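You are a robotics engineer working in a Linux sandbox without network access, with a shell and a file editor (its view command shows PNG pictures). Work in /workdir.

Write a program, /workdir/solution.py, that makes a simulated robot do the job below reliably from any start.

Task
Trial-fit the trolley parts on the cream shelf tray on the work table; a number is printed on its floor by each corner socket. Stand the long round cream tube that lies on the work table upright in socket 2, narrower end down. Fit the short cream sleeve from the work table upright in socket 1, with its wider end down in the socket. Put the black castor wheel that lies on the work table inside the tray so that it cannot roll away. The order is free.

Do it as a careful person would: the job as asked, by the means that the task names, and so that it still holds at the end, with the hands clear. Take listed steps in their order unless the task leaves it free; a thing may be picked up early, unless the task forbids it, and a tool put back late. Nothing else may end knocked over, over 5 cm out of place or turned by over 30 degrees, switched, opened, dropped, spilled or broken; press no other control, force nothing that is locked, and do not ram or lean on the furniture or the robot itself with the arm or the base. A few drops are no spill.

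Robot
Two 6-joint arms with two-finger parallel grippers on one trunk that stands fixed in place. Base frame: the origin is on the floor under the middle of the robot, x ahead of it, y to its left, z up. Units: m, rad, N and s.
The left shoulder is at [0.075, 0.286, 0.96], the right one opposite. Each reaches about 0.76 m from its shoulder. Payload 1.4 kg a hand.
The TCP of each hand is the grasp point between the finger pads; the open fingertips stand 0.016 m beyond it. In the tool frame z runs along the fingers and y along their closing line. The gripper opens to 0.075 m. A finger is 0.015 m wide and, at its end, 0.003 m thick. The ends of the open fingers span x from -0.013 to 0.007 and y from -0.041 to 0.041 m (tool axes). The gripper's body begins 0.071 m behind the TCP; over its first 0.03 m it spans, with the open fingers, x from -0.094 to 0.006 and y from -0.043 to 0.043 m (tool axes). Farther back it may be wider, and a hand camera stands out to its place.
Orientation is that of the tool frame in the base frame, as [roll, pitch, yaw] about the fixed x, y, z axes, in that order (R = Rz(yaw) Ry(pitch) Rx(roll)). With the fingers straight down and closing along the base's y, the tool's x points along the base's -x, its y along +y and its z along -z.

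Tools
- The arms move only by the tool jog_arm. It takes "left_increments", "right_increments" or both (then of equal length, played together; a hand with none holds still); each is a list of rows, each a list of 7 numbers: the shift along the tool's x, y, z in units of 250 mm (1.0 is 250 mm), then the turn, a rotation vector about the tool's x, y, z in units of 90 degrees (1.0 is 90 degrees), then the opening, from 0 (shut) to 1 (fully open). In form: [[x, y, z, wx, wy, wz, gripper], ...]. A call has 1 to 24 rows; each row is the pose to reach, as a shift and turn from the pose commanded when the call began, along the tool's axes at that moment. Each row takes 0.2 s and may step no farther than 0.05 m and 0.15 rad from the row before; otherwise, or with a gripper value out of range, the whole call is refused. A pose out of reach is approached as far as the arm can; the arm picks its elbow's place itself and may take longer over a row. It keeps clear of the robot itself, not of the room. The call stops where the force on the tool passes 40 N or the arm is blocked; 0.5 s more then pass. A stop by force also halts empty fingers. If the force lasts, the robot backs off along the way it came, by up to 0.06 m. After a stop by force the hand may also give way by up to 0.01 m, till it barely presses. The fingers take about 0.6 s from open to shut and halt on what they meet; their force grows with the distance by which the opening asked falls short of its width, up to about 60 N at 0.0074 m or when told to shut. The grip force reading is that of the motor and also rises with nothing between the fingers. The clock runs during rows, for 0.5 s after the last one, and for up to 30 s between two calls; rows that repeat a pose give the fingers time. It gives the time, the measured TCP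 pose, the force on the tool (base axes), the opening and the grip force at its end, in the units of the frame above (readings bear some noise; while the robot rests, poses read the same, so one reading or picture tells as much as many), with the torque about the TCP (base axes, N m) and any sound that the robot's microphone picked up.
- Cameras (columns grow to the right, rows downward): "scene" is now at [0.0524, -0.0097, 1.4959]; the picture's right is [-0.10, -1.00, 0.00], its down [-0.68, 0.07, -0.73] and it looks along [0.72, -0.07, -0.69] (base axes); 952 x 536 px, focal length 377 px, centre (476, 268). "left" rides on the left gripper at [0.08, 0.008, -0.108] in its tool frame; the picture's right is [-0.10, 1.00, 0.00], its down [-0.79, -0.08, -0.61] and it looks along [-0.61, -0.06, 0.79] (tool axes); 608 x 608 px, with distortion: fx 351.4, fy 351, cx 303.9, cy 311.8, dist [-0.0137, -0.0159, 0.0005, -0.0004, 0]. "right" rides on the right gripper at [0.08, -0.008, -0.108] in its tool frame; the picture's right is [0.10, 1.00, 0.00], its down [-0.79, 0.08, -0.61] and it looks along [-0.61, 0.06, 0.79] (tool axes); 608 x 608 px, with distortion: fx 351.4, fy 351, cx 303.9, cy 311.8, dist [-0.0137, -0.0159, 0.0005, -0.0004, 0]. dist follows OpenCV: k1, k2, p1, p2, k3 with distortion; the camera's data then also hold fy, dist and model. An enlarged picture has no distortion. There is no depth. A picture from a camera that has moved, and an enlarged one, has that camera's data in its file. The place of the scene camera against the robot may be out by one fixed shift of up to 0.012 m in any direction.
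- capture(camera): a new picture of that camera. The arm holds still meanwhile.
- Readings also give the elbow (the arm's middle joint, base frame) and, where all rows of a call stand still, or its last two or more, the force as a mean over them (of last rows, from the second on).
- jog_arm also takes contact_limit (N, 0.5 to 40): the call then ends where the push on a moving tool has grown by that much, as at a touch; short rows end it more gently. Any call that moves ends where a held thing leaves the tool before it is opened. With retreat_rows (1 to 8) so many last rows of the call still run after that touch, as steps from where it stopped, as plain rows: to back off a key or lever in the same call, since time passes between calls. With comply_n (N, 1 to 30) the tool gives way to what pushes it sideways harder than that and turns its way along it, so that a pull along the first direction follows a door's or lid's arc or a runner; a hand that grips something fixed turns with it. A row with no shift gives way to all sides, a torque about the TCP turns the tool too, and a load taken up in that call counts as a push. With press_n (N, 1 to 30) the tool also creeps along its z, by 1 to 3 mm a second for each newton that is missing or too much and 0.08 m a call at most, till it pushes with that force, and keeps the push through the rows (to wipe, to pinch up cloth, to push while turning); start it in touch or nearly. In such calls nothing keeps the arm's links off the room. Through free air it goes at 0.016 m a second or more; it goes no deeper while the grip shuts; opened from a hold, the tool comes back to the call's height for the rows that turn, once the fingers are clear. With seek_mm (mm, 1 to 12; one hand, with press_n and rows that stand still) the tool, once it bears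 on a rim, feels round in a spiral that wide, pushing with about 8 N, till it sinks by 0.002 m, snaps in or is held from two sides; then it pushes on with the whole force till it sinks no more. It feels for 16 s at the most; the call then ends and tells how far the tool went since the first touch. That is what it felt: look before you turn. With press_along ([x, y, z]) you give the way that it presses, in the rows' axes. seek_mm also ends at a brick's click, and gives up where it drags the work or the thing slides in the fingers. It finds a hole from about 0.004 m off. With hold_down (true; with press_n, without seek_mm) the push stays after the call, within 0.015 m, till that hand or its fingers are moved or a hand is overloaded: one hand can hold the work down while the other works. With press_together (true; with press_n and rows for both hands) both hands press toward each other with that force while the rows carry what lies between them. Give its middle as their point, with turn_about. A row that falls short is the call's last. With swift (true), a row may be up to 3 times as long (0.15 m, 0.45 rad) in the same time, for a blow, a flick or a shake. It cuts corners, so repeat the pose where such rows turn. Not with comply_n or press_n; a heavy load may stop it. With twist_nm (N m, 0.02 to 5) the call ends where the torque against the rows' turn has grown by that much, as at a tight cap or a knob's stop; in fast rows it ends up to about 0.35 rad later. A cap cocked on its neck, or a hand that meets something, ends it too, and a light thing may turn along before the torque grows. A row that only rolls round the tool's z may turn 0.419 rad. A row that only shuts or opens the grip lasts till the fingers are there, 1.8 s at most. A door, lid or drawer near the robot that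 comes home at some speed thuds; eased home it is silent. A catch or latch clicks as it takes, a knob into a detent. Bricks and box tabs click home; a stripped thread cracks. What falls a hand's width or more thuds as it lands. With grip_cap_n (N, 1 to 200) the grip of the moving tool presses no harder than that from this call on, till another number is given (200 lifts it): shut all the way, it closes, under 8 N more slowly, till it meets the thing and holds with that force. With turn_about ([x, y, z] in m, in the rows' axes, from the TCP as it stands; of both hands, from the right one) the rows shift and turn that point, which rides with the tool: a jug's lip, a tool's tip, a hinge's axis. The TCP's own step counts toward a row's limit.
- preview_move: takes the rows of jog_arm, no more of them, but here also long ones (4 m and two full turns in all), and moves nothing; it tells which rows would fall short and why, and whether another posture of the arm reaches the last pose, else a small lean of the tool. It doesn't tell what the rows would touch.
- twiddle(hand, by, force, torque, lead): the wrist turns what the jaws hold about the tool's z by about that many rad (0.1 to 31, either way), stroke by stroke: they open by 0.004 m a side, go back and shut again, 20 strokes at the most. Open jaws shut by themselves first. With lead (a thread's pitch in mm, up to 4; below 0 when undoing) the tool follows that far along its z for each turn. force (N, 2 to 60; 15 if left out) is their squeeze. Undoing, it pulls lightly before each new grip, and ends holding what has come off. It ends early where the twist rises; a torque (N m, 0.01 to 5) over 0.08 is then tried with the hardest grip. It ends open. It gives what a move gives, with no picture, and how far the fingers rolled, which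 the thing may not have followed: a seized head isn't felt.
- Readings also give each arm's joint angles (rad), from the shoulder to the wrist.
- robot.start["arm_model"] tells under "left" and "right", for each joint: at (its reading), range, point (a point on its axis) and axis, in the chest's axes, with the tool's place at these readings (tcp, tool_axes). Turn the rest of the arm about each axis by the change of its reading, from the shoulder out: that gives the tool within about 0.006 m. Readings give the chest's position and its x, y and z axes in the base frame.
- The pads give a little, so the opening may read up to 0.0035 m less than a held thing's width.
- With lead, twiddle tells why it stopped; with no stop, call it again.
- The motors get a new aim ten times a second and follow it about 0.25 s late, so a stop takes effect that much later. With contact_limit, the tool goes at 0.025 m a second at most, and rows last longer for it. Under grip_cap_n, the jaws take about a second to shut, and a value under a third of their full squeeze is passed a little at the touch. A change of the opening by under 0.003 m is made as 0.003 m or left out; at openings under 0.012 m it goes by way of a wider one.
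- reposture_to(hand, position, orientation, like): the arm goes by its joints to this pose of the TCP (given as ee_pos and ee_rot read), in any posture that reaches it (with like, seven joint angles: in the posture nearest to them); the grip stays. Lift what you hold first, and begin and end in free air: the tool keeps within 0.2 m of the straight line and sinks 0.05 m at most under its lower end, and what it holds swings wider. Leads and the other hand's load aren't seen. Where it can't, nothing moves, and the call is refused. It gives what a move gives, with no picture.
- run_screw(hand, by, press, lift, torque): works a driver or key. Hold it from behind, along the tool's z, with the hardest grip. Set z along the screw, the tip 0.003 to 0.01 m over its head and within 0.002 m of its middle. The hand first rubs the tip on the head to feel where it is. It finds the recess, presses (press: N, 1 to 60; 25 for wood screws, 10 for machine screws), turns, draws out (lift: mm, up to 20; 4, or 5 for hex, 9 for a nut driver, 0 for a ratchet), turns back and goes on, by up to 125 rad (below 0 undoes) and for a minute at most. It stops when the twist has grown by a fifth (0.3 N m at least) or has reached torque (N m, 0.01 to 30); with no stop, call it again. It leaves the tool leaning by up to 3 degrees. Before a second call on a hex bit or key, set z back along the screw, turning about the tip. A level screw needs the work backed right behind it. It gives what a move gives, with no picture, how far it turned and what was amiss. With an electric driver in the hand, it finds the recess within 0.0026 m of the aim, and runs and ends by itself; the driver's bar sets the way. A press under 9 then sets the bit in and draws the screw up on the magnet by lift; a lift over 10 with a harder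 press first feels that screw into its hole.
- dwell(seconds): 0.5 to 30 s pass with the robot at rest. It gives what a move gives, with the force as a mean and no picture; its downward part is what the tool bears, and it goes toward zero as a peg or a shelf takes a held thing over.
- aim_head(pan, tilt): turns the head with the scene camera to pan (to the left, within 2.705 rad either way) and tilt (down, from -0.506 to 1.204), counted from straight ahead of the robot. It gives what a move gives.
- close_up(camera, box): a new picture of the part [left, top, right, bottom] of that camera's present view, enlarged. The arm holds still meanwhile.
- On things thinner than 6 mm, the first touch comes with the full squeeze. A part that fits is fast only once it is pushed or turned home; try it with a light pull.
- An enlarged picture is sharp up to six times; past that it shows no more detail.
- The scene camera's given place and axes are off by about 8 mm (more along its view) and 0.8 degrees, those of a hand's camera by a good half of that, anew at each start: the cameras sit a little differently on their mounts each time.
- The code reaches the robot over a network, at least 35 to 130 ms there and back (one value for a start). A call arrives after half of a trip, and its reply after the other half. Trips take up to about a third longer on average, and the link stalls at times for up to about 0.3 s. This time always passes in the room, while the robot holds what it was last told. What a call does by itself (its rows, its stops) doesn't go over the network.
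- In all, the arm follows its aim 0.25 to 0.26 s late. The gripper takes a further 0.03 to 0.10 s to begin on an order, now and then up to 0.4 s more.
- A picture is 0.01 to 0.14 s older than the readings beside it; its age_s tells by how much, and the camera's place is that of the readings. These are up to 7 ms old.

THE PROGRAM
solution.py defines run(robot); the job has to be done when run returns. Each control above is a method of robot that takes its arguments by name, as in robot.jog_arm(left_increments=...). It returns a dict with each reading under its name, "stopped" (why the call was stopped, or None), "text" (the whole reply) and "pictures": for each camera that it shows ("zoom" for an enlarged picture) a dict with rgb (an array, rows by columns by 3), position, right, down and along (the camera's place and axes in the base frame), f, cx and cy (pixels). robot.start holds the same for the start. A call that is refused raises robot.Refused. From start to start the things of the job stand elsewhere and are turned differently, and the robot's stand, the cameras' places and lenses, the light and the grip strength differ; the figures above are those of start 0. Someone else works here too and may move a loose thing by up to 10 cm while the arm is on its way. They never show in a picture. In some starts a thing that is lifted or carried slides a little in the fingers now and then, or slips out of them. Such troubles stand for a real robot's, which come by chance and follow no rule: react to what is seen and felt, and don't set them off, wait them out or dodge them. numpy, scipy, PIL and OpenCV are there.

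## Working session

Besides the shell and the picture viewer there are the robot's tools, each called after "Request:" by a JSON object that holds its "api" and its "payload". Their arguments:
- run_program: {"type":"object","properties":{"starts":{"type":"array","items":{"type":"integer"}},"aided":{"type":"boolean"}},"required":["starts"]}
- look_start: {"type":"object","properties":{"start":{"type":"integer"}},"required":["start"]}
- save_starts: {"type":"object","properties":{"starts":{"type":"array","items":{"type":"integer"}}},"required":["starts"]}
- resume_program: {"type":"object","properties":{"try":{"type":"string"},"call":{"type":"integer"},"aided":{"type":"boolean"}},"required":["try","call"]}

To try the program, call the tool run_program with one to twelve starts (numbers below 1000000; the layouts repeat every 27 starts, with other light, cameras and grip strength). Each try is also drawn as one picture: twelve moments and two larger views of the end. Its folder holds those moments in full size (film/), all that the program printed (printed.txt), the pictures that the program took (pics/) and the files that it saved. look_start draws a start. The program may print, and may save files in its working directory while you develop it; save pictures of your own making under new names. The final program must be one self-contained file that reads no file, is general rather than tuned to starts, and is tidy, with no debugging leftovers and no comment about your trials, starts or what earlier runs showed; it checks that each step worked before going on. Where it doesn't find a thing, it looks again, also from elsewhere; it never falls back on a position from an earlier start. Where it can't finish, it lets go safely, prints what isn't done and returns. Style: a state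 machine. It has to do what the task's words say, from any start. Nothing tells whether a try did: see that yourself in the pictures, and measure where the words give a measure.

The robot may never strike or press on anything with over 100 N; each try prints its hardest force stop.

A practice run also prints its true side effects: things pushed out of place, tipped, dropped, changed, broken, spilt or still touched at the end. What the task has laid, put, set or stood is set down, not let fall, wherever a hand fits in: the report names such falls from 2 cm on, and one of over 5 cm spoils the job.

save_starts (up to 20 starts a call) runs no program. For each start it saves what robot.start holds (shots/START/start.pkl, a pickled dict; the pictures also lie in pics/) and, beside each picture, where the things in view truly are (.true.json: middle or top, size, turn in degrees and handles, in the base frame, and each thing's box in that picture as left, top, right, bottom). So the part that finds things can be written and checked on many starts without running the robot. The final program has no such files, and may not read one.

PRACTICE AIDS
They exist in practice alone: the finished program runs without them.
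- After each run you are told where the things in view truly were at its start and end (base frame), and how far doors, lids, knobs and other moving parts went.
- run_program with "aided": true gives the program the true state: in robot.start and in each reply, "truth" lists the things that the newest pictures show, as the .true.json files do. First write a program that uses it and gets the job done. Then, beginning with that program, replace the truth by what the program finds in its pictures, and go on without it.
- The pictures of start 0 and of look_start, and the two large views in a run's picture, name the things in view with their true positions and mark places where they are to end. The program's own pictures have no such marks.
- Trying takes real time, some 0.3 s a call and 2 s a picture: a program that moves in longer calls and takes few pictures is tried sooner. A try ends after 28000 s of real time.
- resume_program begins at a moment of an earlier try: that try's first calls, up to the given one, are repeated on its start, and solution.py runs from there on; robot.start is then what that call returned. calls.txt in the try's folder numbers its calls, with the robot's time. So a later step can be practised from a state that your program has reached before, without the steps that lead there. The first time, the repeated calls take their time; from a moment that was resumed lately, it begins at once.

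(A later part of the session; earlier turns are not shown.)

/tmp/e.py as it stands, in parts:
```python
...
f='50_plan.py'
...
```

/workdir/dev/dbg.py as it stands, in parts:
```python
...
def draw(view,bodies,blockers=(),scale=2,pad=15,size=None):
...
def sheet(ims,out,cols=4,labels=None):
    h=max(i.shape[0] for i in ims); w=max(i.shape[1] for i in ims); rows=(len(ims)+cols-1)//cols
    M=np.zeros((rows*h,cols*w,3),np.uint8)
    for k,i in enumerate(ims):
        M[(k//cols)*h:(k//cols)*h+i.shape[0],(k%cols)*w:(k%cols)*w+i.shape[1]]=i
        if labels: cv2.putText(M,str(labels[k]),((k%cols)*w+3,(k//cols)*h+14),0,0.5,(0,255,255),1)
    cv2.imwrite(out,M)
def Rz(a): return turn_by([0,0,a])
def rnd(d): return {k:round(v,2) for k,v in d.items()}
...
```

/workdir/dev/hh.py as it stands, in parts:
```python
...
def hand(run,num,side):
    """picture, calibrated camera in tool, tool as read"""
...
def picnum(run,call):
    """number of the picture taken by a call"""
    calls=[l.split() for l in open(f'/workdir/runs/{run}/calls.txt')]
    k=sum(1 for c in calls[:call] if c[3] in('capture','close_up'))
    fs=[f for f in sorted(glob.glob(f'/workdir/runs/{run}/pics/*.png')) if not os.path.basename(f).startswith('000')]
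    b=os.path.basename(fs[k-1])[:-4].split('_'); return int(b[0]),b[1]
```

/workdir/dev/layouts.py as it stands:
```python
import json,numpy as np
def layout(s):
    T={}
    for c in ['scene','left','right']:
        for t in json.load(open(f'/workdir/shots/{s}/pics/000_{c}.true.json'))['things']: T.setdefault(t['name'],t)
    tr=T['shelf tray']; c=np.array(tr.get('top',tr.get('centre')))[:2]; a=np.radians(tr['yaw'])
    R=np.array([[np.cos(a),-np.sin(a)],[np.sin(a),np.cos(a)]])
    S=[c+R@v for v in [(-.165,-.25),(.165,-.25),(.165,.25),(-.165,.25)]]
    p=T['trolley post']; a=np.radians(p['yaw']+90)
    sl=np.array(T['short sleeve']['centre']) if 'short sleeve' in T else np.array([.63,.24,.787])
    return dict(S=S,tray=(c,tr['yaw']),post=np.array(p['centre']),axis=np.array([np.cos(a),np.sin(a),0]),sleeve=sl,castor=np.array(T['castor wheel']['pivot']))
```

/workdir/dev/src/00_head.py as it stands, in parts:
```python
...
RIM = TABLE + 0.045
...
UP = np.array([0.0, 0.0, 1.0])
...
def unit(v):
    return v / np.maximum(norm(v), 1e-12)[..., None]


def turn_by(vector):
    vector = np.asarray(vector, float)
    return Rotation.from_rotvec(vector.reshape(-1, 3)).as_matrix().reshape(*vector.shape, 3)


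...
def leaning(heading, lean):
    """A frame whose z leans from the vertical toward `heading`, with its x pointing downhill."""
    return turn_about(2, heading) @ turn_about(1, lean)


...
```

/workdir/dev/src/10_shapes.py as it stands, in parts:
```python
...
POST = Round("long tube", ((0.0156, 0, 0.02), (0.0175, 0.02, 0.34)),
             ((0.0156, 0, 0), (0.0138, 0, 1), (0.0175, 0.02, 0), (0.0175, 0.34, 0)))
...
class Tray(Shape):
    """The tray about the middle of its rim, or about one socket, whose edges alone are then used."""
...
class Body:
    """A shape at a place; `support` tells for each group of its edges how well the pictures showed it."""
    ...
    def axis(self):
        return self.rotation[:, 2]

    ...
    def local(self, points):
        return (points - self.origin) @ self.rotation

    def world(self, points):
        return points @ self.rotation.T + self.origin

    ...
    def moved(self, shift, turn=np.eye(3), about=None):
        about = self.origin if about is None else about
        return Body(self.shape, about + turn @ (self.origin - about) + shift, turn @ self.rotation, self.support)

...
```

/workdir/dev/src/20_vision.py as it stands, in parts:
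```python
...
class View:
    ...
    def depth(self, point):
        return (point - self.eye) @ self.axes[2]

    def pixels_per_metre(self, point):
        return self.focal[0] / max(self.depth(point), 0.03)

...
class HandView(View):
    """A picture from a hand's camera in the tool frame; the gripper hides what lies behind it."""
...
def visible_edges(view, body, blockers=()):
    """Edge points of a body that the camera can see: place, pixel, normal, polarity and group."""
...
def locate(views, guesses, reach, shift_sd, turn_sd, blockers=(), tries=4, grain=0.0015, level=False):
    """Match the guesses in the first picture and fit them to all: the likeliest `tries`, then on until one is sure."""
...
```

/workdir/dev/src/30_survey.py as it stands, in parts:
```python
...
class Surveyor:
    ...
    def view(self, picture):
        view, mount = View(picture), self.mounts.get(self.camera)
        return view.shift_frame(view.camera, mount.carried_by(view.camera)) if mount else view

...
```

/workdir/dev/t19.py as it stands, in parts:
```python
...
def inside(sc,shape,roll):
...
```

```bash
cd /workdir/dev; cat src/30_survey.py; cat src/40_kinematics.py
```

```text
# ---------------------------------------------------------------- the survey with the head camera

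CELL = 0.004
GRID = np.dstack([*np.meshgrid(np.arange(0.0, 1.3, CELL), np.arange(-1.0, 1.0, CELL))])
DIGIT_PLACE = np.array([0.131, 0.216, FLOOR - RIM])
DIGIT_STROKES = {  # in millimetres
    1: [(-4.5, 4.3), (0, 7.5), (0, -7.3), (-5, -7.3), (5.3, -7.3)],
    2: [(-4.3, 4), (-3, 6.8), (0, 7.5), (3.2, 6.6), (4.2, 4), (3, 1), (-4.5, -6), (-4.5, -7.3), (5, -7.3)],
    3: [(-4.3, 4.6), (-2.5, 7), (1, 7.4), (4, 5.5), (3.5, 2), (-0.5, 0.3), (3.8, -1.3), (4.5, -4.7), (2, -7.3),
        (-2, -7.3), (-4.7, -4.5)],
    4: [(3, -8), (3, 7.5), (1.5, 7.5), (-5.5, -3.5), (6, -3.5)],
}
REST_LEANS = {SLEEVE: (0, np.pi / 2, np.pi), CASTOR: (0, 0.25, 0.5, 0.8, 1.15, np.pi / 2)}
AHEAD = (np.abs(GRID[..., 0] - 0.55) < 0.3) & (np.abs(GRID[..., 1]) < 0.7)
NEARBY = np.hypot(GRID[..., 0], np.abs(GRID[..., 1]) - 0.3) < 1.0


def at_height(flat, height):
    return np.concatenate([flat, np.full((*flat.shape[:-1], 1), height)], -1)


def grown(mask, by):
    """A mask on the grid widened by `by` metres, or narrowed if that is negative."""
    size = 2 * round(abs(by) / CELL) + 1
    kernel = cv2.getStructuringElement(cv2.MORPH_ELLIPSE, (size, size))
    return (cv2.dilate if by > 0 else cv2.erode)(mask.astype(np.uint8), kernel) > 0


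def oblongs(evidence, length, width, count, least):
    """Middles and headings of the oblongs that the evidence on the grid fills best, with little around them."""
    half = np.ceil((np.hypot(length, width) / 2 + 0.03) / CELL)
    x, y = np.meshgrid(*[np.arange(-half, half + 1) * CELL] * 2)
    headings = circle(int(600 * abs(length - width)) + 2) / 2
    scores = []
    for heading in headings:
        c, s = np.cos(heading), np.sin(heading)
        beyond = np.maximum(np.abs(x * c + y * s) - length / 2, np.abs(y * c - x * s) - width / 2)
        inner, around = beyond < 0, (beyond > 0.012) & (beyond < 0.028)
        kernel = inner / inner.sum() - around / around.sum()
        scores.append(cv2.filter2D(evidence.astype(np.float32), -1, kernel, borderType=cv2.BORDER_REPLICATE))
    best, which = np.max(scores, 0) * NEARBY, np.argmax(scores, 0)
    found = []
    while len(found) < count and best.max() > least:
        cell = np.unravel_index(best.argmax(), best.shape)
        found.append((GRID[cell], headings[which[cell]]))
        best[norm(GRID - GRID[cell]) < 0.05] = 0
    return found


def digit_scores(view, tray, corner):
    """How like each digit the print by a socket is, whichever way up it stands."""
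    span = np.arange(-36, 37) * 0.0005
    middle = DIGIT_PLACE * np.append(np.sign(Tray.CORNERS[corner, :2]), 1)
    points = tray.world(at_height(np.dstack(np.meshgrid(span, -span)), 0) + middle)
    ink = -sample(view.tones(1.0)[..., 0], view.project(points))
    scores = {}
    for digit, stroke in DIGIT_STROKES.items():
        drawn = np.zeros((45, 45), np.float32)
        cv2.polylines(drawn, [np.round(np.multiply(stroke, (2, -2)) + 22).astype(np.int32)], False, 1.0, 5)
        drawn = cv2.GaussianBlur(drawn, (0, 0), 1.0)
        scores[digit] = max(cv2.matchTemplate(ink, np.rot90(drawn, k).copy(), cv2.TM_CCOEFF_NORMED).max()
                            for k in range(4))
    return scores


class TopView:
    """A wide picture laid out on the grid, sorted by colour against that of the cells in `table`."""

    def __init__(self, view, table=AHEAD):
        points = at_height(GRID, TABLE + 0.02)
        logs = np.log(sample(cv2.GaussianBlur(view.rgb, (0, 0), 0.6), view.project(points)) + 6)
        shown = view.shows(points)
        tones = np.dstack([logs.mean(2), logs[..., 0] - logs[..., 2], logs[..., 1] - logs[..., 0]])
        usual = np.median(tones[shown & table if (shown & table).any() else shown], 0)
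        light, warmth, green = np.moveaxis(tones - usual, 2, 0)
        self.cream = shown & (((warmth > 0.09) & (warmth < 0.6) & (green > -0.25) & (light > -0.6)) | (light > 0.3))
        self.dark = grown(grown(shown & (light < -0.6), 0.008), -0.008)
        self.bare = shown & (np.abs(warmth) < 0.09) & (np.abs(green) < 0.09) & (np.abs(light) < 0.5)


@dataclass
class Scene:
    """What one survey found: the tray, the corner of each number, the parts, and the bare table on the grid."""
    tray: Body
    corners: dict
    parts: dict
    bare: np.ndarray

    def socket(self, number):
        return socket_of(self.tray, self.corners[number])

    def others(self, shape):
        return [self.tray] + [body for key, body in self.parts.items() if key is not shape]

    def rides(self, body):
        return self.tray.shape.outline(self.tray.local(body.origin)) < 0.01

    def with_tray_at(self, tray):
        parts = {shape: body.inside(self.tray).carried_by(tray) if self.rides(body) else body
                 for shape, body in self.parts.items()}
        return replace(self, tray=tray, parts=parts)


class Surveyor:
    """Finds the tray, its numbers and the parts. The level tray also shows how the head camera's mount is off."""

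    def __init__(self, robot):
        self.robot = robot
        self.camera = self.wide = self.tray = self.corners = None
        self.mounts = {}  # where each camera truly is, seen from where it is said to be
        self.zooms = {}

    def view(self, picture):
        view, mount = View(picture), self.mounts.get(self.camera)
        return view.shift_frame(view.camera, mount.carried_by(view.camera)) if mount else view

    def capture(self, camera):
        picture = self.robot.capture(camera=camera)["pictures"][camera]
        self.camera, self.zooms = camera, {}
        self.wide = self.view(picture)
        return picture

    def zoom(self, point, wider=1.0):
        half = wider * np.array([80, 45] if self.camera == "scene" else [100, 100])
        middle = np.clip(self.wide.project(point), half, self.wide.size - half - 1).astype(int)
        box = tuple(int(v) for v in (*(middle - half), *(middle + half)))
        box = next((taken for taken in self.zooms if np.abs(np.subtract(taken, box)).max() <= 12), box)
        if box not in self.zooms:
            self.zooms[box] = self.robot.close_up(camera=self.camera, box=list(box))["pictures"]["zoom"]
        return self.view(self.zooms[box])

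    def survey(self, pan, tilt, last):
        """Look at the table with the head; `last` is the scene as it was last known. None if the tray isn't seen."""
        self.robot.aim_head(pan=pan, tilt=tilt)
        picture = self.capture("scene")
        if not self.find_tray():
            return None
        self.wide = self.view(picture)
        top, tray_area = TopView(self.wide), self.tray_area()
        expected = last.with_tray_at(self.tray).parts if last else {}
        parts = self.find_parts({}, top.dark, top.cream & ~tray_area, expected, SEEN)
        bare = top.bare | tray_area
        for body in parts.values():
            bare |= self.area_of(body, 0.02)
        return Scene(self.tray, self.corners, parts, grown(grown(bare, 0.008), -0.008))

    def search(self, arm, scene):
        """The parts of a scene, with those added that a hand's camera finds from where it is."""
        picture = self.capture(arm.name)
        self.mounts[arm.name] = arm.camera.carried_by(arm.tool).inside(View(picture).camera)
        self.wide = self.view(picture)
        tray_area = self.tray_area()
        top = TopView(self.wide, scene.bare & ~tray_area)
        near = grown(scene.bare, 0.06) & (norm(GRID - self.wide.eye[:2]) < 0.65)
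        return self.find_parts(scene.parts, top.dark & near, top.cream & near & ~tray_area, {}, SURE)

    def find_parts(self, known, dark, cream, expected, least):
        parts = dict(known)
        for shape, evidence in ((CASTOR, dark), (POST, cream), (SLEEVE, cream)):
            if shape is SLEEVE and POST in parts:
                evidence = evidence & ~self.area_of(parts[POST], 0.006)
            body = parts.get(shape) or self.find_part(shape, evidence, expected.get(shape), [self.tray, *parts.values()], least)
            if body:
                parts[shape] = body
        return parts

    def find_tray(self):
        found = oblongs(TopView(self.wide).cream, 0.58, 0.4, 1, 0.4)
        if not found:
            return False
        (middle, heading), = found
        guess = Body(Tray(), np.append(middle, RIM), turn_about(2, heading - np.pi / 2))
        if self.tray and guess.rotation[:, 0] @ self.tray.rotation[:, 0] < 0:
            guess = guess.moved(0, turn_about(2, np.pi))
        first = "scene" not in self.mounts
        slack = 1.0 if first else 0.05
        spread = np.array([0.03, 0.03, 0.015 * slack, 0.02 * slack, 0.02 * slack, 0.1])
        views = [self.zoom(place - 0.015 * UP) for place in guess.world(Tray.CORNERS)]
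        sockets = [locate([view], [socket_of(guess, i)], 0.055, 0.003 + 0.007 * first, 0.005, level=True)
                   for i, view in enumerate(views)]
        log("   sockets", [s and round(s.quality, 2) for s in sockets], lvl=2)  #DBG
        seen = {i: socket for i, socket in enumerate(sockets) if socket and socket.quality > 0.3}
        tray = None
        for count in (4, 3) if first else (4, 3, 2):
            for corners in itertools.combinations(seen, count):
                if not tray or tray.quality < 0.6:
                    rough = self.tray_on(guess, {i: seen[i] for i in corners}, spread)
                    tray = best_of([tray, fit(views, rough, spread[:3], spread[3:])], 0.4)
        if not tray:
            return False
        if not self.corners and not self.read_numbers(views, tray):
            return False
        level = tray.moved(0, turn_onto(tray.axis, UP), self.wide.eye if first else None)
        self.tray = level.moved((RIM - level.origin[2]) * UP)
        if first:
            given = self.wide.camera
            self.mounts["scene"] = given.inside(tray).carried_by(self.tray).inside(given)
        return True

    def tray_on(self, guess, sockets, spread):
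        """The tray moved so that its sockets lie in the directions in which they were seen."""
        bearings = unit(np.array([socket.origin for socket in sockets.values()]) - self.wide.eye)

        def misses(x):
            places = guess.moved(x[:3], turn_by(x[3:])).world(Tray.CORNERS[list(sockets)])
            return np.append((unit(places - self.wide.eye) - bearings) / 0.0005, x / spread)

        x = least_squares(misses, np.zeros(6), x_scale=spread).x
        return guess.moved(x[:3], turn_by(x[3:]))

    def read_numbers(self, views, tray):
        scores = [digit_scores(view, tray, corner) for corner, view in enumerate(views)]
        orders = sorted((sum(own[digit] for own, digit in zip(scores, order)), order)
                        for order in itertools.permutations(DIGIT_STROKES))
        if orders[-1][0] > max(2.4, orders[-2][0] + 0.1):
            self.corners = {digit: corner for corner, digit in enumerate(orders[-1][1])}
        return bool(self.corners)

    def seen_at(self, height):
        """The points at a height that the camera sees in each cell of the grid."""
        rays = at_height(GRID, TABLE + 0.02) - self.wide.eye
        return self.wide.eye + rays * (height - self.wide.eye[2]) / rays[..., 2:]

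    def tray_area(self):
        outlines = [Tray().outline(self.tray.local(self.seen_at(height))) for height in (TABLE, RIM)]
        return np.minimum(*outlines) < 0.026

    def area_of(self, body, margin):
        rays = unit(self.seen_at(TABLE) - self.wide.eye)
        gaps = [norm(np.cross(rays, ball - self.wide.eye)) for ball in body.world(body.shape.spine)]
        return np.min(gaps, 0) < body.shape.radius + margin

    def find_part(self, shape, evidence, expected, blockers, least):
        best = self.find_seated(shape, blockers) if shape in SOCKET_NUMBER else None
        if best and expected and norm(best.origin - expected.origin) < 0.015:
            return best
        for bodies in self.sightings(shape, evidence, expected, blockers):
            best = best_of([best, *filter(self.rests, bodies)])
            log("   cand", shape.name, [(round(b.quality, 2), self.rests(b)) for b in sorted(bodies, key=lambda b: -b.quality)[:2]], lvl=2)  #DBG
            if best and best.quality > (0.55 if expected and norm(best.origin - expected.origin) < 0.01 else SURE):
                break
        return best_of([best], least)

    def find_seated(self, shape, blockers):
        """A tube in its socket, unless the picture fits the empty socket better. The sleeve leaves much of that in view."""
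        socket = socket_of(self.tray, self.corners[SOCKET_NUMBER[shape]])
        views = [self.zoom(socket.origin)]
        empty = fit(views, socket, 0.001, 0.005, blockers[1:], WINDOWS[2:])
        guesses = [seated(shape, socket, depth) for depth in (SOCKET_DEPTH, 0.015, 0.01)]
        return best_of((fit(views, guess, 0.002, 0.02, blockers, WINDOWS[1:]) for guess in guesses),
                       max(empty.quality - 0.22 * (shape is SLEEVE), 0.3))

    def rests(self, body):
        """Whether a body touches the table or the tray without sinking into them."""
        skin = body.world(body.shape.skin)
        clearance = min(self.tray.distance(skin).min(), skin[:, 2].min() - TABLE)
        return abs(clearance - 0.002) < (0.008 if self.camera == "scene" else 0.03)

    def sightings(self, shape, evidence, expected, blockers):
        """Fits where the part was last known, and wherever the wide picture hints at it."""
        if expected:
            yield self.examine([expected], blockers)
        size = (0.34, 0.036) if shape is POST else (0.045, 0.045)
        for middle, heading in itertools.chain(oblongs(evidence, *size, 5, 0.2), self.scan_tray(shape, blockers[1:])):
            spot = np.append(middle, TABLE + 0.02)
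            if shape is POST:
                yield [body for turn in (0, np.pi) for body in self.examine(self.lying(spot, heading + turn), blockers)]
            else:
                yield self.examine(self.resting(shape, spot), blockers)

    def scan_tray(self, shape, parts):
        """Middles and headings at which a tube's outline fits best in the tray, where its colour doesn't show it."""
        if shape is CASTOR:
            return
        view, guesses, taken = self.zoom(self.tray.origin, 2.6), [], []
        for x, y in itertools.product(np.linspace(-0.15, 0.15, 6), np.linspace(-0.24, 0.24, 9)):
            spot = self.tray.world(np.array([x, y, FLOOR + 0.025 - RIM]))
            guesses += self.resting(shape, spot) if shape is SLEEVE else [
                Body(POST, spot - POST.length / 2 * frame[:, 2], frame) for frame in leaning(circle(80) / 2, np.pi / 2)]
        for body in match(view, guesses, 0.035, grain=0.0025, level=True):
            spine = body.world(shape.spine)
            on_wall = np.abs(Tray().outline(self.tray.local(spine)) - Tray.WALL) < 0.015
            is_new = all(other.distance(spine).mean() > 0.012 + other.shape.bulge for other in parts + taken)
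            if on_wall.mean() < 0.5 and is_new:
                taken.append(body)
                yield self.wide.on_level(self.wide.project(spine.mean(0)), TABLE + 0.02)[:2], body.heading
            if len(taken) == 5:
                return

    def resting(self, shape, spot):
        """Guesses at a small part, in all the ways it can rest."""
        ground = ground_under(self.tray, spot)
        guesses = [Body(shape, spot * FLAT + (ground + rest_height(shape, lean)) * UP, leaning(heading, lean))
                   for lean in REST_LEANS[shape] for heading in circle(1 + int(24 * np.sin(lean)))]
        return [body.moved((spot - body.world(shape.spine).mean(0)) * FLAT) for body in guesses]

    def lying(self, spot, heading):
        """Guesses at the long tube, lying flat, propped up at one end, or across the tray's rim."""
        guesses = []
        for slope, rise in ((0, 0), (-0.1, 0.017), (0.1, 0.017), (-0.2, 0.034), (0.2, 0.034), (0, 0.043)):
            middle = self.wide.on_level(self.wide.project(spot), spot[2] + rise)
            frames = leaning(heading + np.array([0, -0.03, 0.03]), np.pi / 2 - slope)
            guesses += [Body(POST, middle - POST.length / 2 * frame[:, 2], frame) for frame in frames]
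        return guesses

    def examine(self, guesses, blockers):
        """Fit the likeliest guesses in an enlarged picture; for the long tube, in one of each end."""
        spine = guesses[0].world(guesses[0].shape.spine)
        if guesses[0].shape is not POST:
            view = self.zoom(spine.mean(0))
            matches = match(view, guesses, 0.035, blockers, level=True)[:8] + guesses[:1]
            return [fit([view], body, (0.01, 0.01, 0.003), 0.1, blockers) for body in matches]
        views = [self.zoom(end) for end in spine[[0, -1]]]
        matches = match(views[0], guesses, 0.05, blockers, level=True)[:4] + guesses[:1]
        return [fit(views, fit(views[:1], body, 0.01, 0.05, blockers), 0.01, 0.05, blockers, (0.008, 0.005, *WINDOWS))
                for body in matches]


# ---------------------------------------------------------------- the arms' geometry

SHOULDER, UPPER_ARM, FOREARM, FOREARM_BEND, WRIST = 0.02, 0.264, 0.2523, 0.2402, 0.074
WRIST_TO_TCP = np.array([0.044, 0.0, 0.1663])
JOINT_LOW = np.array([-2.583, -1.536, 0.035, -1.536, 0.035, -2.059])
JOINT_HIGH = np.array([3.019, 2.059, 3.054, 1.536, 3.107, 2.059])
JOINT_PACE = np.array([17.0, 17.0, 12.0, 8.0, 8.0, 8.0])  # rows for each radian
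JOINT_STIFFNESS = np.array([80.0, 80.0, 80.0, 10.0, 10.0, 10.0])  # N m for each radian
HAND_CAMERA = np.array([0.08, 0.0, -0.108])
FULL_GAP = 0.075
STAND_MARGIN = 0.02
# Balls (x, y, z, radius) in the tool frame that cover one finger, from its inner face, and the rest of the hand.
FINGER_BALLS = np.array([[3, 1, 12, 4], [-7, 1, 12, 4], [0, 3, -4, 5], [-15, 2, -4, 4], [-2, 6, -22, 7],
                         [-27, 3, -22, 5], [-5, 11, -42, 11], [-40, 6, -42, 7], [-8, 11, -64, 13],
                         [-58, 8, -64, 10]]) / 1000
HAND_BALLS = np.array([[-12, -27, -89, 18], [-12, 27, -89, 18], [-76, -27, -89, 18], [-76, 0, -89, 18],
                       [-76, 27, -89, 18], [-44, 0, -112, 41], [-44, 0, -166, 45], [45, 0, -128, 10],
                       [89, 0, -120, 24]]) / 1000


def hand_balls(gap):
    fingers = FINGER_BALLS + [0, gap / 2, 0, 0]
    return np.vstack([fingers, fingers * [1, -1, 1, 1], HAND_BALLS])


def placed(points, origins, rotations):
    """Points (n, 3) of a frame, for many places of that frame."""
    return points @ np.swapaxes(rotations, -1, -2) + origins[..., None, :]


def pointing(heading, tilt):
    """Tool axes with the fingers leaning from straight down toward `heading`, and a level closing line."""
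    return leaning(heading, np.pi - tilt)


class Linkage:
    """Forward and inverse kinematics of one arm, for many poses at once."""

    def __init__(self, name, side):
        self.name, self.side = name, side
        self.base = np.array([0.06, -0.3 * side, 0.96])

    def perch(self, swing):
        """A pose above the table, with the arm drawn in and swung outward by `swing`."""
        heading = -swing * self.side
        return pose(self.base + turn_about(2, heading) @ [0.24, 0, 0.06], pointing(heading, 0.1))

    def forward(self, joints):
        """TCP, tool axes, and points along the forearm."""
        swing, shoulder, elbow, pitch, yaw, roll = np.moveaxis(joints, -1, 0)
        heading = self.side * swing
        hand = leaning(heading, shoulder + elbow + pitch)
        at_elbow = (self.base + SHOULDER * turn_about(2, heading)[..., 0]
                    + UPPER_ARM * leaning(heading, shoulder)[..., 2])
        forearm = FOREARM * leaning(heading, shoulder + elbow - FOREARM_BEND)[..., 2]
        axes = hand @ turn_about(0, self.side * (yaw - np.pi / 2)) @ turn_about(2, self.side * roll)
        tcp = at_elbow + forearm + WRIST * hand[..., 2] + axes @ WRIST_TO_TCP
        return tcp, axes, at_elbow[..., None, :] + np.linspace(0, 1, 5)[:, None] * forearm[..., None, :]

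    def poses(self, way):
        return [pose(*frame) for frame in zip(*self.forward(way)[:2])]

    def solve(self, tcp, axes):
        """Joint angles, and the slack in metres that the reach and the joints' ranges leave."""
        x, y, z = np.moveaxis(tcp - axes @ WRIST_TO_TCP - self.base, -1, 0)
        heading = np.arctan2(y, x)
        c, s = np.cos(heading)[..., None], np.sin(heading)[..., None]
        outward, across = c * axes[..., 0, :] + s * axes[..., 1, :], c * axes[..., 1, :] - s * axes[..., 0, :]
        pitch = np.arctan2(outward[..., 2], axes[..., 2, 2]) % (2 * np.pi)
        yaw, roll = -np.arcsin(np.clip(across[..., 2], -1, 1)), np.arctan2(across[..., 0], across[..., 1])
        out, up = np.hypot(x, y) - SHOULDER - WRIST * np.sin(pitch), z - WRIST * np.cos(pitch)
        bend = np.arccos(np.clip((out ** 2 + up ** 2 - UPPER_ARM ** 2 - FOREARM ** 2) / (2 * UPPER_ARM * FOREARM), -1, 1))
        shoulder = np.arctan2(out, up) - np.arctan2(FOREARM * np.sin(bend), UPPER_ARM + FOREARM * np.cos(bend))
        elbow = bend + FOREARM_BEND
        joints = np.stack([self.side * heading, shoulder, elbow, pitch - shoulder - elbow,
                           np.pi / 2 + self.side * yaw, self.side * roll], -1)
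        in_range = np.minimum(joints - JOINT_LOW, JOINT_HIGH - joints).min(-1)
        limits = [UPPER_ARM + FOREARM - np.hypot(out, up), 0.12 * in_range, 0.12 * (1.15 - np.abs(yaw))]
        return joints, np.min(limits, 0)


LINKAGES = (Linkage("left", -1), Linkage("right", 1))


def room_around(points, obstacles):
    """Distance to the obstacles and to the space that the robot keeps free around its stand."""
    x, y, z = np.moveaxis(points, -1, 0)
    beam = slab_distance(slab_distance(x - 0.155, np.abs(y) - 0.405), z - 0.905)
    shoulders = slab_distance(np.hypot(x - 0.06, np.abs(y) - 0.3) - 0.06, np.abs(z - 0.95) - 0.07)
    column = np.hypot(x + 0.05, y) - 0.1
    stand = [beam - STAND_MARGIN, shoulders, column]
    return np.min(stand + [body.distance(points) - body.shape.bulge for body in obstacles], 0)


def hand_room(tcp, axes, gap, obstacles):
    """Least clearance of the hand. The fingertips may come closer to the ground than to anything else."""
    balls = hand_balls(gap)
    points = placed(balls[:, :3], tcp, axes)
    leeway = np.where(balls[:, 2] > -0.01, 0.012, 0.0)
    ground = ground_under(obstacles[0], points)
    walls = room_around(np.maximum(points, (ground + 0.02)[..., None] * UP + [-9, -9, 0]), obstacles)
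    return (np.minimum(points[..., 2] - ground + leeway, walls) - balls[:, 3]).min(-1)


def route(linkage, start, end, gap, obstacles, held=None):
    """Tool poses along a way through joint space that keeps the arm and its load clear, or None."""
    def variants(here, other):
        yield linkage.solve(here.origin, here.rotation)[0]
        for rise, draw_in in ((0.06, 0), (0.12, 0), (0.08, 0.1), (0.2, 0.1)):
            origin = here.origin + rise * UP - draw_in * unit((here.origin - linkage.base) * FLAT)
            joints, slack = linkage.solve(origin, here.rotation)
            if slack > 0.005:
                yield joints
        yield np.append(linkage.solve(here.origin, here.rotation)[0][0], linkage.solve(other.origin, other.rotation)[0][1:])

    def room(joints):
        tcp, axes, forearm = linkage.forward(joints)
        least = np.minimum(hand_room(tcp, axes, gap, obstacles), room_around(forearm, obstacles).min(-1) - 0.045)
        if held:
            load = placed(held.world(held.shape.spine), tcp, axes)
            to_arm = norm(load[:, :, None] - forearm[:, None]).min(-1) - 0.03
            around = np.min([room_around(load, obstacles), load[..., 2] - TABLE, to_arm], 0)
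            least = np.minimum(least, around.min(-1) - held.shape.radius - held.shape.bulge)
        return least

    starts, ends = list(variants(start, end)), list(variants(end, start))
    wanted = min(0.035, 0.9 * room(np.array([starts[0], ends[0]])).min() - 0.002)
    ways = []
    for a, b in itertools.product(starts, ends):
        stops = [starts[0], a, b, ends[0]]
        legs = [np.linspace(p, q, int(np.ceil(np.abs(q - p) @ JOINT_PACE)) + 1)[1:] for p, q in zip(stops, stops[1:])]
        ways.append(np.vstack([*legs, ends[0]]))
    ways.sort(key=len)
    best, best_room = None, min(0.005, wanted - 0.005)
    for way in ways:
        least = room(way).min()
        if least > best_room:
            best, best_room = way, least
        if least >= wanted:
            break
    return None if best is None else linkage.poses(best)
```

```bash
cd /workdir; python3 --version; grep -n "sight\|TROUBLE\|==\|move \|off " runs/029_start13/log.txt | sed -n 1,200p | awk 'NR>60' | cut -c1-170 | tail -70; cat dev/t16.py; cat dev/hh.py; cat dev/t4.py
```

```text
Python 3.13.15
271:[207]   off 0.08 [0.3, -10.6, 0.8] [-0.2, -0.1, -0.6]
273:[209]   sight Round (0.74, [3.4, -0.1, -1.0], [0.1, -0.5, 0.2])
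274:[209]   off 0.035 [1.7, -3.1, 1.6] [-0.1, -0.2, -0.4]
277:[212]   sight Round (0.78, [-0.2, 0.8, -0.5], [-0.0, 0.2, -0.0])
278:[212]   off 0.0 [-1.4, 2.3, 0.1] [0.1, -0.1, 0.0]
282:[215] == SET_DOWN
299:[225] == RELEASE
304:[229] == SURVEY
316:[242] == CHOOSE
317:[242] move long tube PICK left [0.15 0.   1.83 0.2  0.  ] [320.0, 315.0, 777.5] [-0.1, 0.1, 75.0] False
318:[242] == PICK
322:[246]   sight Round (0.98, [11.5, 167.8, 46.9], [1.2, -0.2, 4.5])
323:[246] TROUBLE the long tube isn't where it was seen
324:[246] == RECOVER
327:[248] == SURVEY
339:[260] == CHOOSE
340:[260] move long tube PICK left [0.08 0.   1.83 0.5  0.  ] [320.0, 315.0, 777.5] [-0.1, 0.1, 75.0] False
341:[260] == PICK
345:[264]   sight Round (0.83, [11.1, 0.5, -8.3], [0.0, 0.3, 0.2])
346:[264]   off 0.08 [14.2, 1.4, -2.9] [0.5, 0.6, -0.1]
348:[266]   sight Round (0.71, [-0.7, -0.1, 2.1], [-0.0, -1.0, -0.0])
349:[266]   off 0.08 [-2.3, -1.3, -4.3] [-0.3, -1.6, 0.2]
352:[269]   sight Round (0.74, [-1.1, -0.7, 0.4], [-0.1, 0.1, -0.3])
353:[269]   off 0.035 [-2.0, -1.0, -1.1] [-0.3, -0.0, 0.0]
355:[271]   sight Round (0.64, [0.2, -1.6, -0.1], [0.0, 0.1, 0.0])
356:[271]   off 0.0 [1.2, -2.0, 1.7] [-0.4, 0.1, -0.0]
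360:[274] == SET_DOWN
378:[284] == RELEASE
383:[288] == SURVEY
394:[300] == CHOOSE
395:[300] move long tube PICK left [0.06 0.   1.22 0.   1.  ] [753.4, 184.6, 785.0] [58.7, -75.7, -58.5] True
396:[300] == PICK
399:[303]   sight Round (0.9, [6.0, 19.7, 3.6], [-0.4, -0.4, 1.2])
400:[303]   off 0.08 [5.8, 14.1, 9.2] [-0.3, -0.0, -1.1]
402:[305]   sight Round (0.92, [-1.5, 0.2, -1.6], [0.0, 0.1, -0.1])
403:[305]   off 0.08 [-0.2, 2.8, -7.4] [0.5, -1.0, -0.2]
406:[308]   sight Round (0.89, [0.2, -2.0, 1.6], [-0.0, -0.2, 0.1])
407:[308]   off 0.035 [0.7, -1.7, 2.8] [-0.0, 0.3, 0.2]
409:[310]   sight Round (0.91, [-0.6, -1.5, 0.9], [0.0, -0.3, -0.1])
410:[310]   off 0.0 [-1.2, -0.5, -0.8] [0.0, 0.1, -0.0]
414:[312] TROUBLE the long tube left the fingers
415:[312] == RECOVER
418:[314] == SURVEY
428:[325] == CHOOSE
429:[325] move long tube PICK left [0.06 0.   1.22 0.   1.  ] [753.4, 184.6, 785.0] [58.8, -75.6, -58.6] True
430:[325] == PICK
433:[328]   sight Round (0.9, [5.2, 19.6, 3.5], [-0.4, -1.1, 1.1])
434:[328]   off 0.08 [6.3, 13.3, 3.2] [0.4, -0.6, -1.1]
436:[330]   sight Round (0.89, [-1.0, 0.4, -0.5], [0.0, 0.1, -0.0])
437:[330]   off 0.08 [-0.9, 3.2, -6.5] [0.9, -0.9, -0.2]
439:[332]   sight Round (0.91, [-0.5, -1.8, 1.7], [-0.0, 0.2, 0.1])
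440:[332]   off 0.035 [0.3, -3.0, 5.0] [-0.5, 0.9, 0.0]
444:[336]   sight Round (0.94, [-0.8, -1.7, -0.0], [0.1, -0.7, -0.2])
445:[336]   off 0.0 [-0.7, -2.1, -1.9] [0.8, -0.6, 0.1]
449:[339] == CARRY_TO_SOCKET
456:[343]   sight Tray (0.86, [7.7, -11.3, -4.9], [0.3, 2.4, -0.9])
458:[343] == LINE_UP
461:[346]   sight Tray (0.87, [-0.4, -1.6, -2.0], [-0.0, -0.1, 0.0])
465:[349]   sight Tray (0.84, [0.0, 0.4, -0.0], [-0.0, 0.1, 0.1])
469:[352]   sight Tray (0.84, [0.1, 0.4, -0.1], [0.0, 0.1, -0.0])
473:[355]   sight Tray (0.83, [0.1, -0.0, 0.1], [0.0, 0.2, -0.1])
476:[355] == ENTER
481:[357] == PUSH_HOME
486:[362] == RELEASE
491:[366] == SURVEY
502:[376] == CHOOSE
503:[376] == SLIDE_TRAY
519:[388] == SURVEY
529:[398] == CHOOSE
530:[398] == FINISH
from hh import *
run='028_start9'
ax=leaning(np.radians(19.8),np.radians(98.3)); S=Body(POST,np.array([.5662,-.1404,.8185])-.17*ax[:,2],ax)
ims=[]
for call,err in ((130,np.zeros(3)),(132,np.array([-.003,.005,0]))):
    n,side=picnum(run,call); p,cam,tool=hand(run,n,side); view=HandView(p,cam,.063)
    expected=S.moved(err).inside(tool); reach=.04
    across = np.linalg.svd(expected.axis[None])[2][1:]
    turns = [turn_by(np.array(pair) @ across) for pair in itertools.product((0, -0.08, 0.08), repeat=2)]
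    about = expected.world(np.clip(expected.local(np.zeros(3))[2], 0, .34) * UP)
    guesses = [expected.moved(depth * reach * unit(about - view.eye), turn, about) for turn in turns for depth in (0, -0.25, 0.25, -0.5, 0.5)]
    f=locate([view],guesses,reach,.01,.06,tries=12)
    print(call,round(f.quality,2),{k:round(v,2) for k,v in f.support.items()},(expected.local(f.origin)*1000).round())
    t=time.time()
    sl=[fit([view],f.moved(d*f.axis),.01,.06) for d in np.arange(-8,9)*.005]
    print([(round(b.quality,2),round(expected.local(b.origin)[2]*1000)) for b in sl],time.time()-t)
    b=best_of(sl); print({k:round(v,2) for k,v in b.support.items()},(expected.local(b.origin)*1000).round())
    ims+=[draw(view,[f],size=500),draw(view,[b],size=500)]
sheet(ims,'/tmp/m.png',cols=4)
from dbg import *
import os,re
def hand(run,num,side):
    """picture, calibrated camera in tool, tool as read"""
    p=loadpic(f'/workdir/runs/{run}/pics/{num:03d}_{side}.png'); v=View(p)
    s=1 if side=='left' else -1
    R=np.array([[-.1*s,1,0],[-.79,-.08*s,-.61],[-.61,-.06*s,.79]]); u,_,vt=np.linalg.svd(R); R=u@vt
    cam=pose([.08,.008*s,-.108],R.T); toolR=v.axes.T@R; tool=pose(v.eye-toolR@cam.origin,toolR)
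    v0=View(loadpic(f'/workdir/runs/{run}/pics/000_{side}.png')); v0.shift_frame(v0.camera,cam)
    g=[Body(Fingers(.075), d * v0.axes[2], np.eye(3)) for d in (0, -0.007, 0.007, -0.014, 0.014)]
    f=locate([v0], g, 0.018, 0.006, 0.006, tries=3, grain=0.001)
    return p,cam.inside(f),tool
def picnum(run,call):
    """number of the picture taken by a call"""
    calls=[l.split() for l in open(f'/workdir/runs/{run}/calls.txt')]
    k=sum(1 for c in calls[:call] if c[3] in('capture','close_up'))
    fs=[f for f in sorted(glob.glob(f'/workdir/runs/{run}/pics/*.png')) if not os.path.basename(f).startswith('000')]
    b=os.path.basename(fs[k-1])[:-4].split('_'); return int(b[0]),b[1]
from dbg import *
from layouts import layout
def scene_of(s):
    L=layout(s); tray=Body(Tray(),np.append(L['tray'][0],RIM),Rz(np.radians(L['tray'][1])))
    h=np.arctan2(L['axis'][1],L['axis'][0]); sl=L['sleeve'] if s not in (0,23) else {0:[.63,.24],23:[.697,.377]}[s]
    parts={POST:Body(POST,L['post']-.17*L['axis'],leaning(h,np.pi/2)),SLEEVE:Body(SLEEVE,np.array([*sl[:2],TABLE]),np.eye(3)),CASTOR:Body(CASTOR,L['castor'],leaning(h+1.17,0.52))}
    # table edge: 0.15 in front of the castor
    n=np.array([np.cos(h+.593),np.sin(h+.593)])
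    bare=((GRID-L['castor'][:2])@n>-0.15)&(GRID[...,0]>0.17)
    return Scene(tray,{1:0,2:1,3:2,4:3},parts,bare)
if __name__=='__main__':
  for s in map(int,sys.argv[1:]):
    sc=scene_of(s); home=sc.tray; out=[]; t0=time.time()
    for shape in (CASTOR,SLEEVE,POST):
        P=Planner(sc)
        if shape is not CASTOR and not P.in_reach(shape):
            m=P.slide_into_reach([SLEEVE,POST][shape is POST:])
            if m is None: out.append('NOSHIFT'); continue
            out.append(f'TRAY{(m.target.origin-m.part.origin)[:2].round(2)}{np.degrees(m.part.turn_to(m.target)[2]):.0f}{"LR"[m.arm]}{m.hold_at_part.carried_by(m.part).origin[:2].round(2)}')
            sc=sc.with_tray_at(m.target)
        for n in range(4):
            m=Planner(sc).next_move(shape)
            if m is None: out.append(shape.name[:2]+' NONE'); break
            G=GRASPS[shape][m.grasp]; a=m.hold_at_part.carried_by(m.part); b=m.hold_at_target.carried_by(m.target); L=LINKAGES[m.arm]
            ob=sc.others(shape); r1=route(L,L.perch(1.8),a.moved(-APPROACH*a.axis),.07,ob+[m.part]); r2=route(L,a.moved(LIFT*UP),b.moved(.05*UP if m.fits else LIFT*UP),.035,ob,m.part.inside(a)); r3=route(L,b.moved(-APPROACH*b.axis),L.perch(1.8),.06,ob+[m.target])
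            out.append(f'{shape.name[:2]}:{"LR"[m.arm]}{G[0]*1000:.0f}/{np.degrees(G[2]):.0f}'+('' if m.fits else f'>{m.target.origin[:2].round(2)}{np.degrees(m.target.heading):.0f}{"T" if m.target.origin[2]-rest_height(shape,m.target.lean)>.765 else ""}')+'('+','.join(str(len(r)) if r else 'XXX' for r in (r1,r2,r3))+')')
            sc.parts[shape]=m.target
            if m.fits or (shape is CASTOR and sc.rides(m.target)): break
    if norm(home.origin-sc.tray.origin)>.03:
        m=Planner(sc).slide_to(home); out.append('BACK'+(f'{"LR"[m.arm]}{m.hold_at_part.carried_by(m.part).origin[:2].round(2)}' if m else 'XXX'))
    print(s,' '.join(out).replace('0.','.'),f'{time.time()-t0:.0f}s',flush=True)
```

```bash
cd /workdir; sed -n 304,323p runs/029_start13/log.txt | cut -c1-260; cat dev/dbg.py; cat dev/devtail.py | head -70
```

```text
[229] == SURVEY
[230].    jog 24 [116.9, -351.1, 64.3] miss [-5.0, -0.7, 0.1] [4.0, 1.2, -1.0]
[231].    jog 24 [-152.5, -278.1, 52.7] miss [-2.6, -1.3, 0.9] [5.4, -2.2, 1.5]
[232].    jog 24 [-250.4, -59.1, 37.8] miss [-6.3, -0.6, -1.2] [2.5, -4.8, 2.7]
[233].    jog 14 [-104.4, 49.8, 13.4] miss [-7.4, 0.4, -1.5] [-1.1, -3.1, 0.7]
[239].    sockets [0.85, 0.78, 0.64, 0.87]
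[240].    cand castor wheel [(0.69, np.True_), (0.69, np.True_)]
[242].    cand long tube [(0.77, np.True_), (0.76, np.True_)]
[242] tray [487.1, 47.6, 805.0] -96.2 0.77 {3: 0, 4: 1, 1: 2, 2: 3} from home [-80.9, 12.3, 0.0] -6.9 true [0.474, 0.046, 0.771]
[242]    castor wheel [350.6, -5.0, 792.3] q 0.69 lean 3.8 head 137.1 err [14.6, 0.0, 0.3] None DONE 
[242]    short sleeve [717.8, -143.5, 811.1] q 0.65 lean 0.5 head -9.7 err [13.8, 1.5, 0.1] 0 DONE [-0.1, 0.0, -20.9]
[242]    trolley post [458.2, 105.7, 785.7] q 0.77 lean 89.9 head 0.0 err [14.2, 1.7, -2.3] 90  [-465.3, -78.9, -19.7]
[242] == CHOOSE
[242] move long tube PICK left [0.15 0.   1.83 0.2  0.  ] [320.0, 315.0, 777.5] [-0.1, 0.1, 75.0] False
[242] == PICK
[243].    jog 24 [265.3, -1.8, -54.9] miss [-3.1, 1.0, 6.6] [2.2, 2.9, 2.1]
[244].    jog 24 [168.0, -277.2, -66.2] miss [-4.4, 4.1, 1.6] [0.9, 0.2, -0.4]
[245].    jog 11 [-23.8, -153.8, -30.3] miss [-1.8, 4.3, 1.2] [-3.5, 3.2, -0.4]
[246]   sight Round (0.98, [11.5, 167.8, 46.9], [1.2, -0.2, 4.5])
[246] TROUBLE the long tube isn't where it was seen
import json,glob,cv2,numpy as np,pickle,sys,time
exec(''.join(l for f in sorted(glob.glob('/workdir/dev/src/*.py')) for l in open(f) if '#DBG' not in l))
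def loadpic(f):
    if not f.startswith('/'): f='/workdir/runs/'+f
    f=f.replace('.png','')
    d=json.load(open(f+'.json')); d['rgb']=cv2.imread(f+'.png')[...,::-1]; return d
def V(f): return View(loadpic(f))
def draw(view,bodies,blockers=(),scale=2,pad=15,size=None):
    allp=[visible_edges(view,b,blockers) for b in bodies if b is not None]
    P=np.vstack([a[1] for a in allp]+[np.zeros((0,2))])
    if len(P)==0: P=np.array([[0,0],view.size])
    lo=np.maximum(P.min(0)-pad,0).astype(int); hi=np.minimum(P.max(0)+pad,view.size).astype(int)
    if size: scale=size/max(hi-lo)
    im=cv2.resize(view.rgb[lo[1]:hi[1],lo[0]:hi[0],::-1].astype(np.uint8),None,fx=scale,fy=scale,interpolation=cv2.INTER_CUBIC)
    for a in allp:
        for p,n,s in zip(a[1],a[2],a[3]):
            q=(p-lo+0.5)*scale-0.5
            cv2.circle(im,tuple(int(v) for v in np.round(q*8)),8,(0,0,255) if s==0 else (255,0,0),-1,cv2.LINE_AA,3)
    return im
def sheet(ims,out,cols=4,labels=None):
    h=max(i.shape[0] for i in ims); w=max(i.shape[1] for i in ims); rows=(len(ims)+cols-1)//cols
    M=np.zeros((rows*h,cols*w,3),np.uint8)
    for k,i in enumerate(ims):
        M[(k//cols)*h:(k//cols)*h+i.shape[0],(k%cols)*w:(k%cols)*w+i.shape[1]]=i
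        if labels: cv2.putText(M,str(labels[k]),((k%cols)*w+3,(k//cols)*h+14),0,0.5,(0,255,255),1)
    cv2.imwrite(out,M)
def Rz(a): return turn_by([0,0,a])
def rnd(d): return {k:round(v,2) for k,v in d.items()}
np.set_printoptions(precision=4,suppress=True,linewidth=160)


import time as _time, os as _os, traceback as _tb
_T={'truth':{}, 'n':0, 'calls':0,'t':0}
def mm(v): return (np.asarray(v)*1000).round(1).tolist()
def deg(v): return np.degrees(v).round(1).tolist()
def log(*a,lvl=1):
    with open('log.txt','a') as f: print(f"[{_T['calls']}]"+('' if lvl==1 else '.'),*a,file=f)
def true_of(shape):
    t=_T['truth'].get({CASTOR:'castor wheel',SLEEVE:'short sleeve',POST:'trolley post'}[shape],{})
    return t.get('pivot',t.get('centre')),t.get('tilt',t.get('axis'))
def true_depth(shape):
    c,t=true_of(shape)
    return c and (round((RIM-c[2]+(0.17 if shape is POST else 0.0265))*1000,1),t,_T['truth'].get('shelf tray socket number %d'%SOCKET_NUMBER[shape],{}).get('top'))
def snap(view,bodies,blockers=()):
    im=cv2.resize(view.rgb[...,::-1].astype(np.uint8),None,fx=1.5,fy=1.5,interpolation=cv2.INTER_CUBIC)
    for b in bodies:
        if b:
            for p in visible_edges(view,b,blockers)[1]:
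                cv2.circle(im,tuple(int(v) for v in np.round(((p+.5)*1.5-.5)*8)),6,(0,0,255),-1,cv2.LINE_AA,3)
    _os.makedirs('snap',exist_ok=True); _T['n']+=1
    cv2.imwrite(f"snap/{_T['calls']:03d}_{_T['n']%10}.jpg",im)
def report(job):
    sc=job.scene; T=_T['truth']
    log('tray',mm(sc.tray.origin),round(np.degrees(np.arctan2(sc.tray.rotation[1,0],sc.tray.rotation[0,0])),1),round(sc.tray.quality,2),sc.corners,"from home",mm(sc.tray.origin-job.tray_home.origin),deg(job.tray_home.turn_to(sc.tray)[2]),'true',T.get('shelf tray',{}).get('top'))
    for sh,nm in ((CASTOR,'castor wheel'),(SLEEVE,'short sleeve'),(POST,'trolley post')):
        b=sc.parts.get(sh); t=T.get(nm,{})
        if not b: log('  ',nm,'NOT FOUND',t); continue
        c=b.world(sh.spine).mean(0); tc=t.get('pivot',t.get('centre'))
        log('  ',nm,mm(c),'q',round(b.quality,2),'lean',deg(b.lean),'head',deg(b.heading),'err',tc and mm(c-tc),t.get('tilt'),'DONE' if job.is_done(sh) else '', mm(b.origin-sc.socket(SOCKET_NUMBER[sh]).origin) if sh is not CASTOR else '')
class _R:
    def __init__(s,r): s._r=r; s.start=r.start; s.Refused=r.Refused
    def __getattr__(s,n):
        f=getattr(s._r,n)
        def g(**k):
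            r=f(**k); _T['calls']+=1
            for t in r.get('truth',[]) or []: _T['truth'][t['name']]=t
            if r.get('stopped'): log('TEXT',r['stopped'])
            return r
        return g
_run=run
def run(robot):
    try: _run(_R(robot))
    except Exception: print(_tb.format_exc()[-900:])
def _dump(view,close,near,held,truth):
    import pickle
    f=lambda v:dict(rgb=v.rgb.astype(np.uint8),position=v.eye,right=v.axes[0],down=v.axes[1],along=v.axes[2],f=v.focal[0],fy=v.focal[1],cx=v.centre[0]+.5,cy=v.centre[1]+.5,dist=v.dist,gap=v.gap)
    pickle.dump(dict(view=f(view),close=f(close),near=(near.origin,near.rotation,near.shape.corners[0]),held=(held.origin,held.rotation,held.shape.name),truth=truth),open(f"depth_{_T['calls']}.pkl",'wb'))
```

```bash
cd /workdir/dev; cat > t20.py <<'EOF'
from hh import *
run='029_start13'
ax=leaning(0,np.pi/2); S=Body(POST,np.array([.4582,.1057,.7857])-.17*ax[:,2],ax)
tray=Body(Tray(),np.array([.4871,.0476,RIM]),Rz(np.radians(-96.2)))
ims=[]
for call in (246,264):
    n,side=picnum(run,call); p,cam,tool=hand(run,n,side); view=HandView(p,cam,.063)
    expected=S.inside(tool); reach=.04; bl=[tray.inside(tool)]
    across = np.linalg.svd(expected.axis[None])[2][1:]
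    turns = [turn_by(np.array(pair) @ across) for pair in itertools.product((0, -0.08, 0.08), repeat=2)]
    about = expected.world(np.clip(expected.local(np.zeros(3))[2], 0, .34) * UP)
    guesses = [expected.moved(depth * reach * unit(about - view.eye), turn, about) for turn in turns for depth in (0, -0.25, 0.25, -0.5, 0.5)]
    print('scale',view.pixels_per_metre(expected.origin),view.pixels_per_metre(about),view.depth(expected.origin),view.pixels_per_metre(visible_edges(view,expected,bl)[0].mean(0)))
    t=time.time(); f=locate([view],guesses,reach,.01,.06,bl,tries=12)
    print(call,round(f.quality,2),rnd(f.support),(expected.local(f.origin)*1000).round(),time.time()-t)
    ims+=[draw(view,[expected],bl,size=500,pad=600),draw(view,[f],bl,size=500,pad=600)]
sheet(ims,'/tmp/m.png',cols=4)
EOF
python3 t20.py
```

```text
scale 3866.9176905959193 1853.007348945301 0.09087341084465823 1477.1741980668382
246 0.98 {6: 0.98} [ 42. 175.  -5.] 0.33481836318969727
scale 2512.407385496217 1858.554840011726 0.13986585218168993 1458.1140150166234
264 0.78 {2: 0.33, 3: 0.68, 4: 0.97, 5: 0.85, 6: 0.92, 7: 0.93} [ -4.  -0. -19.] 0.30388331413269043
```

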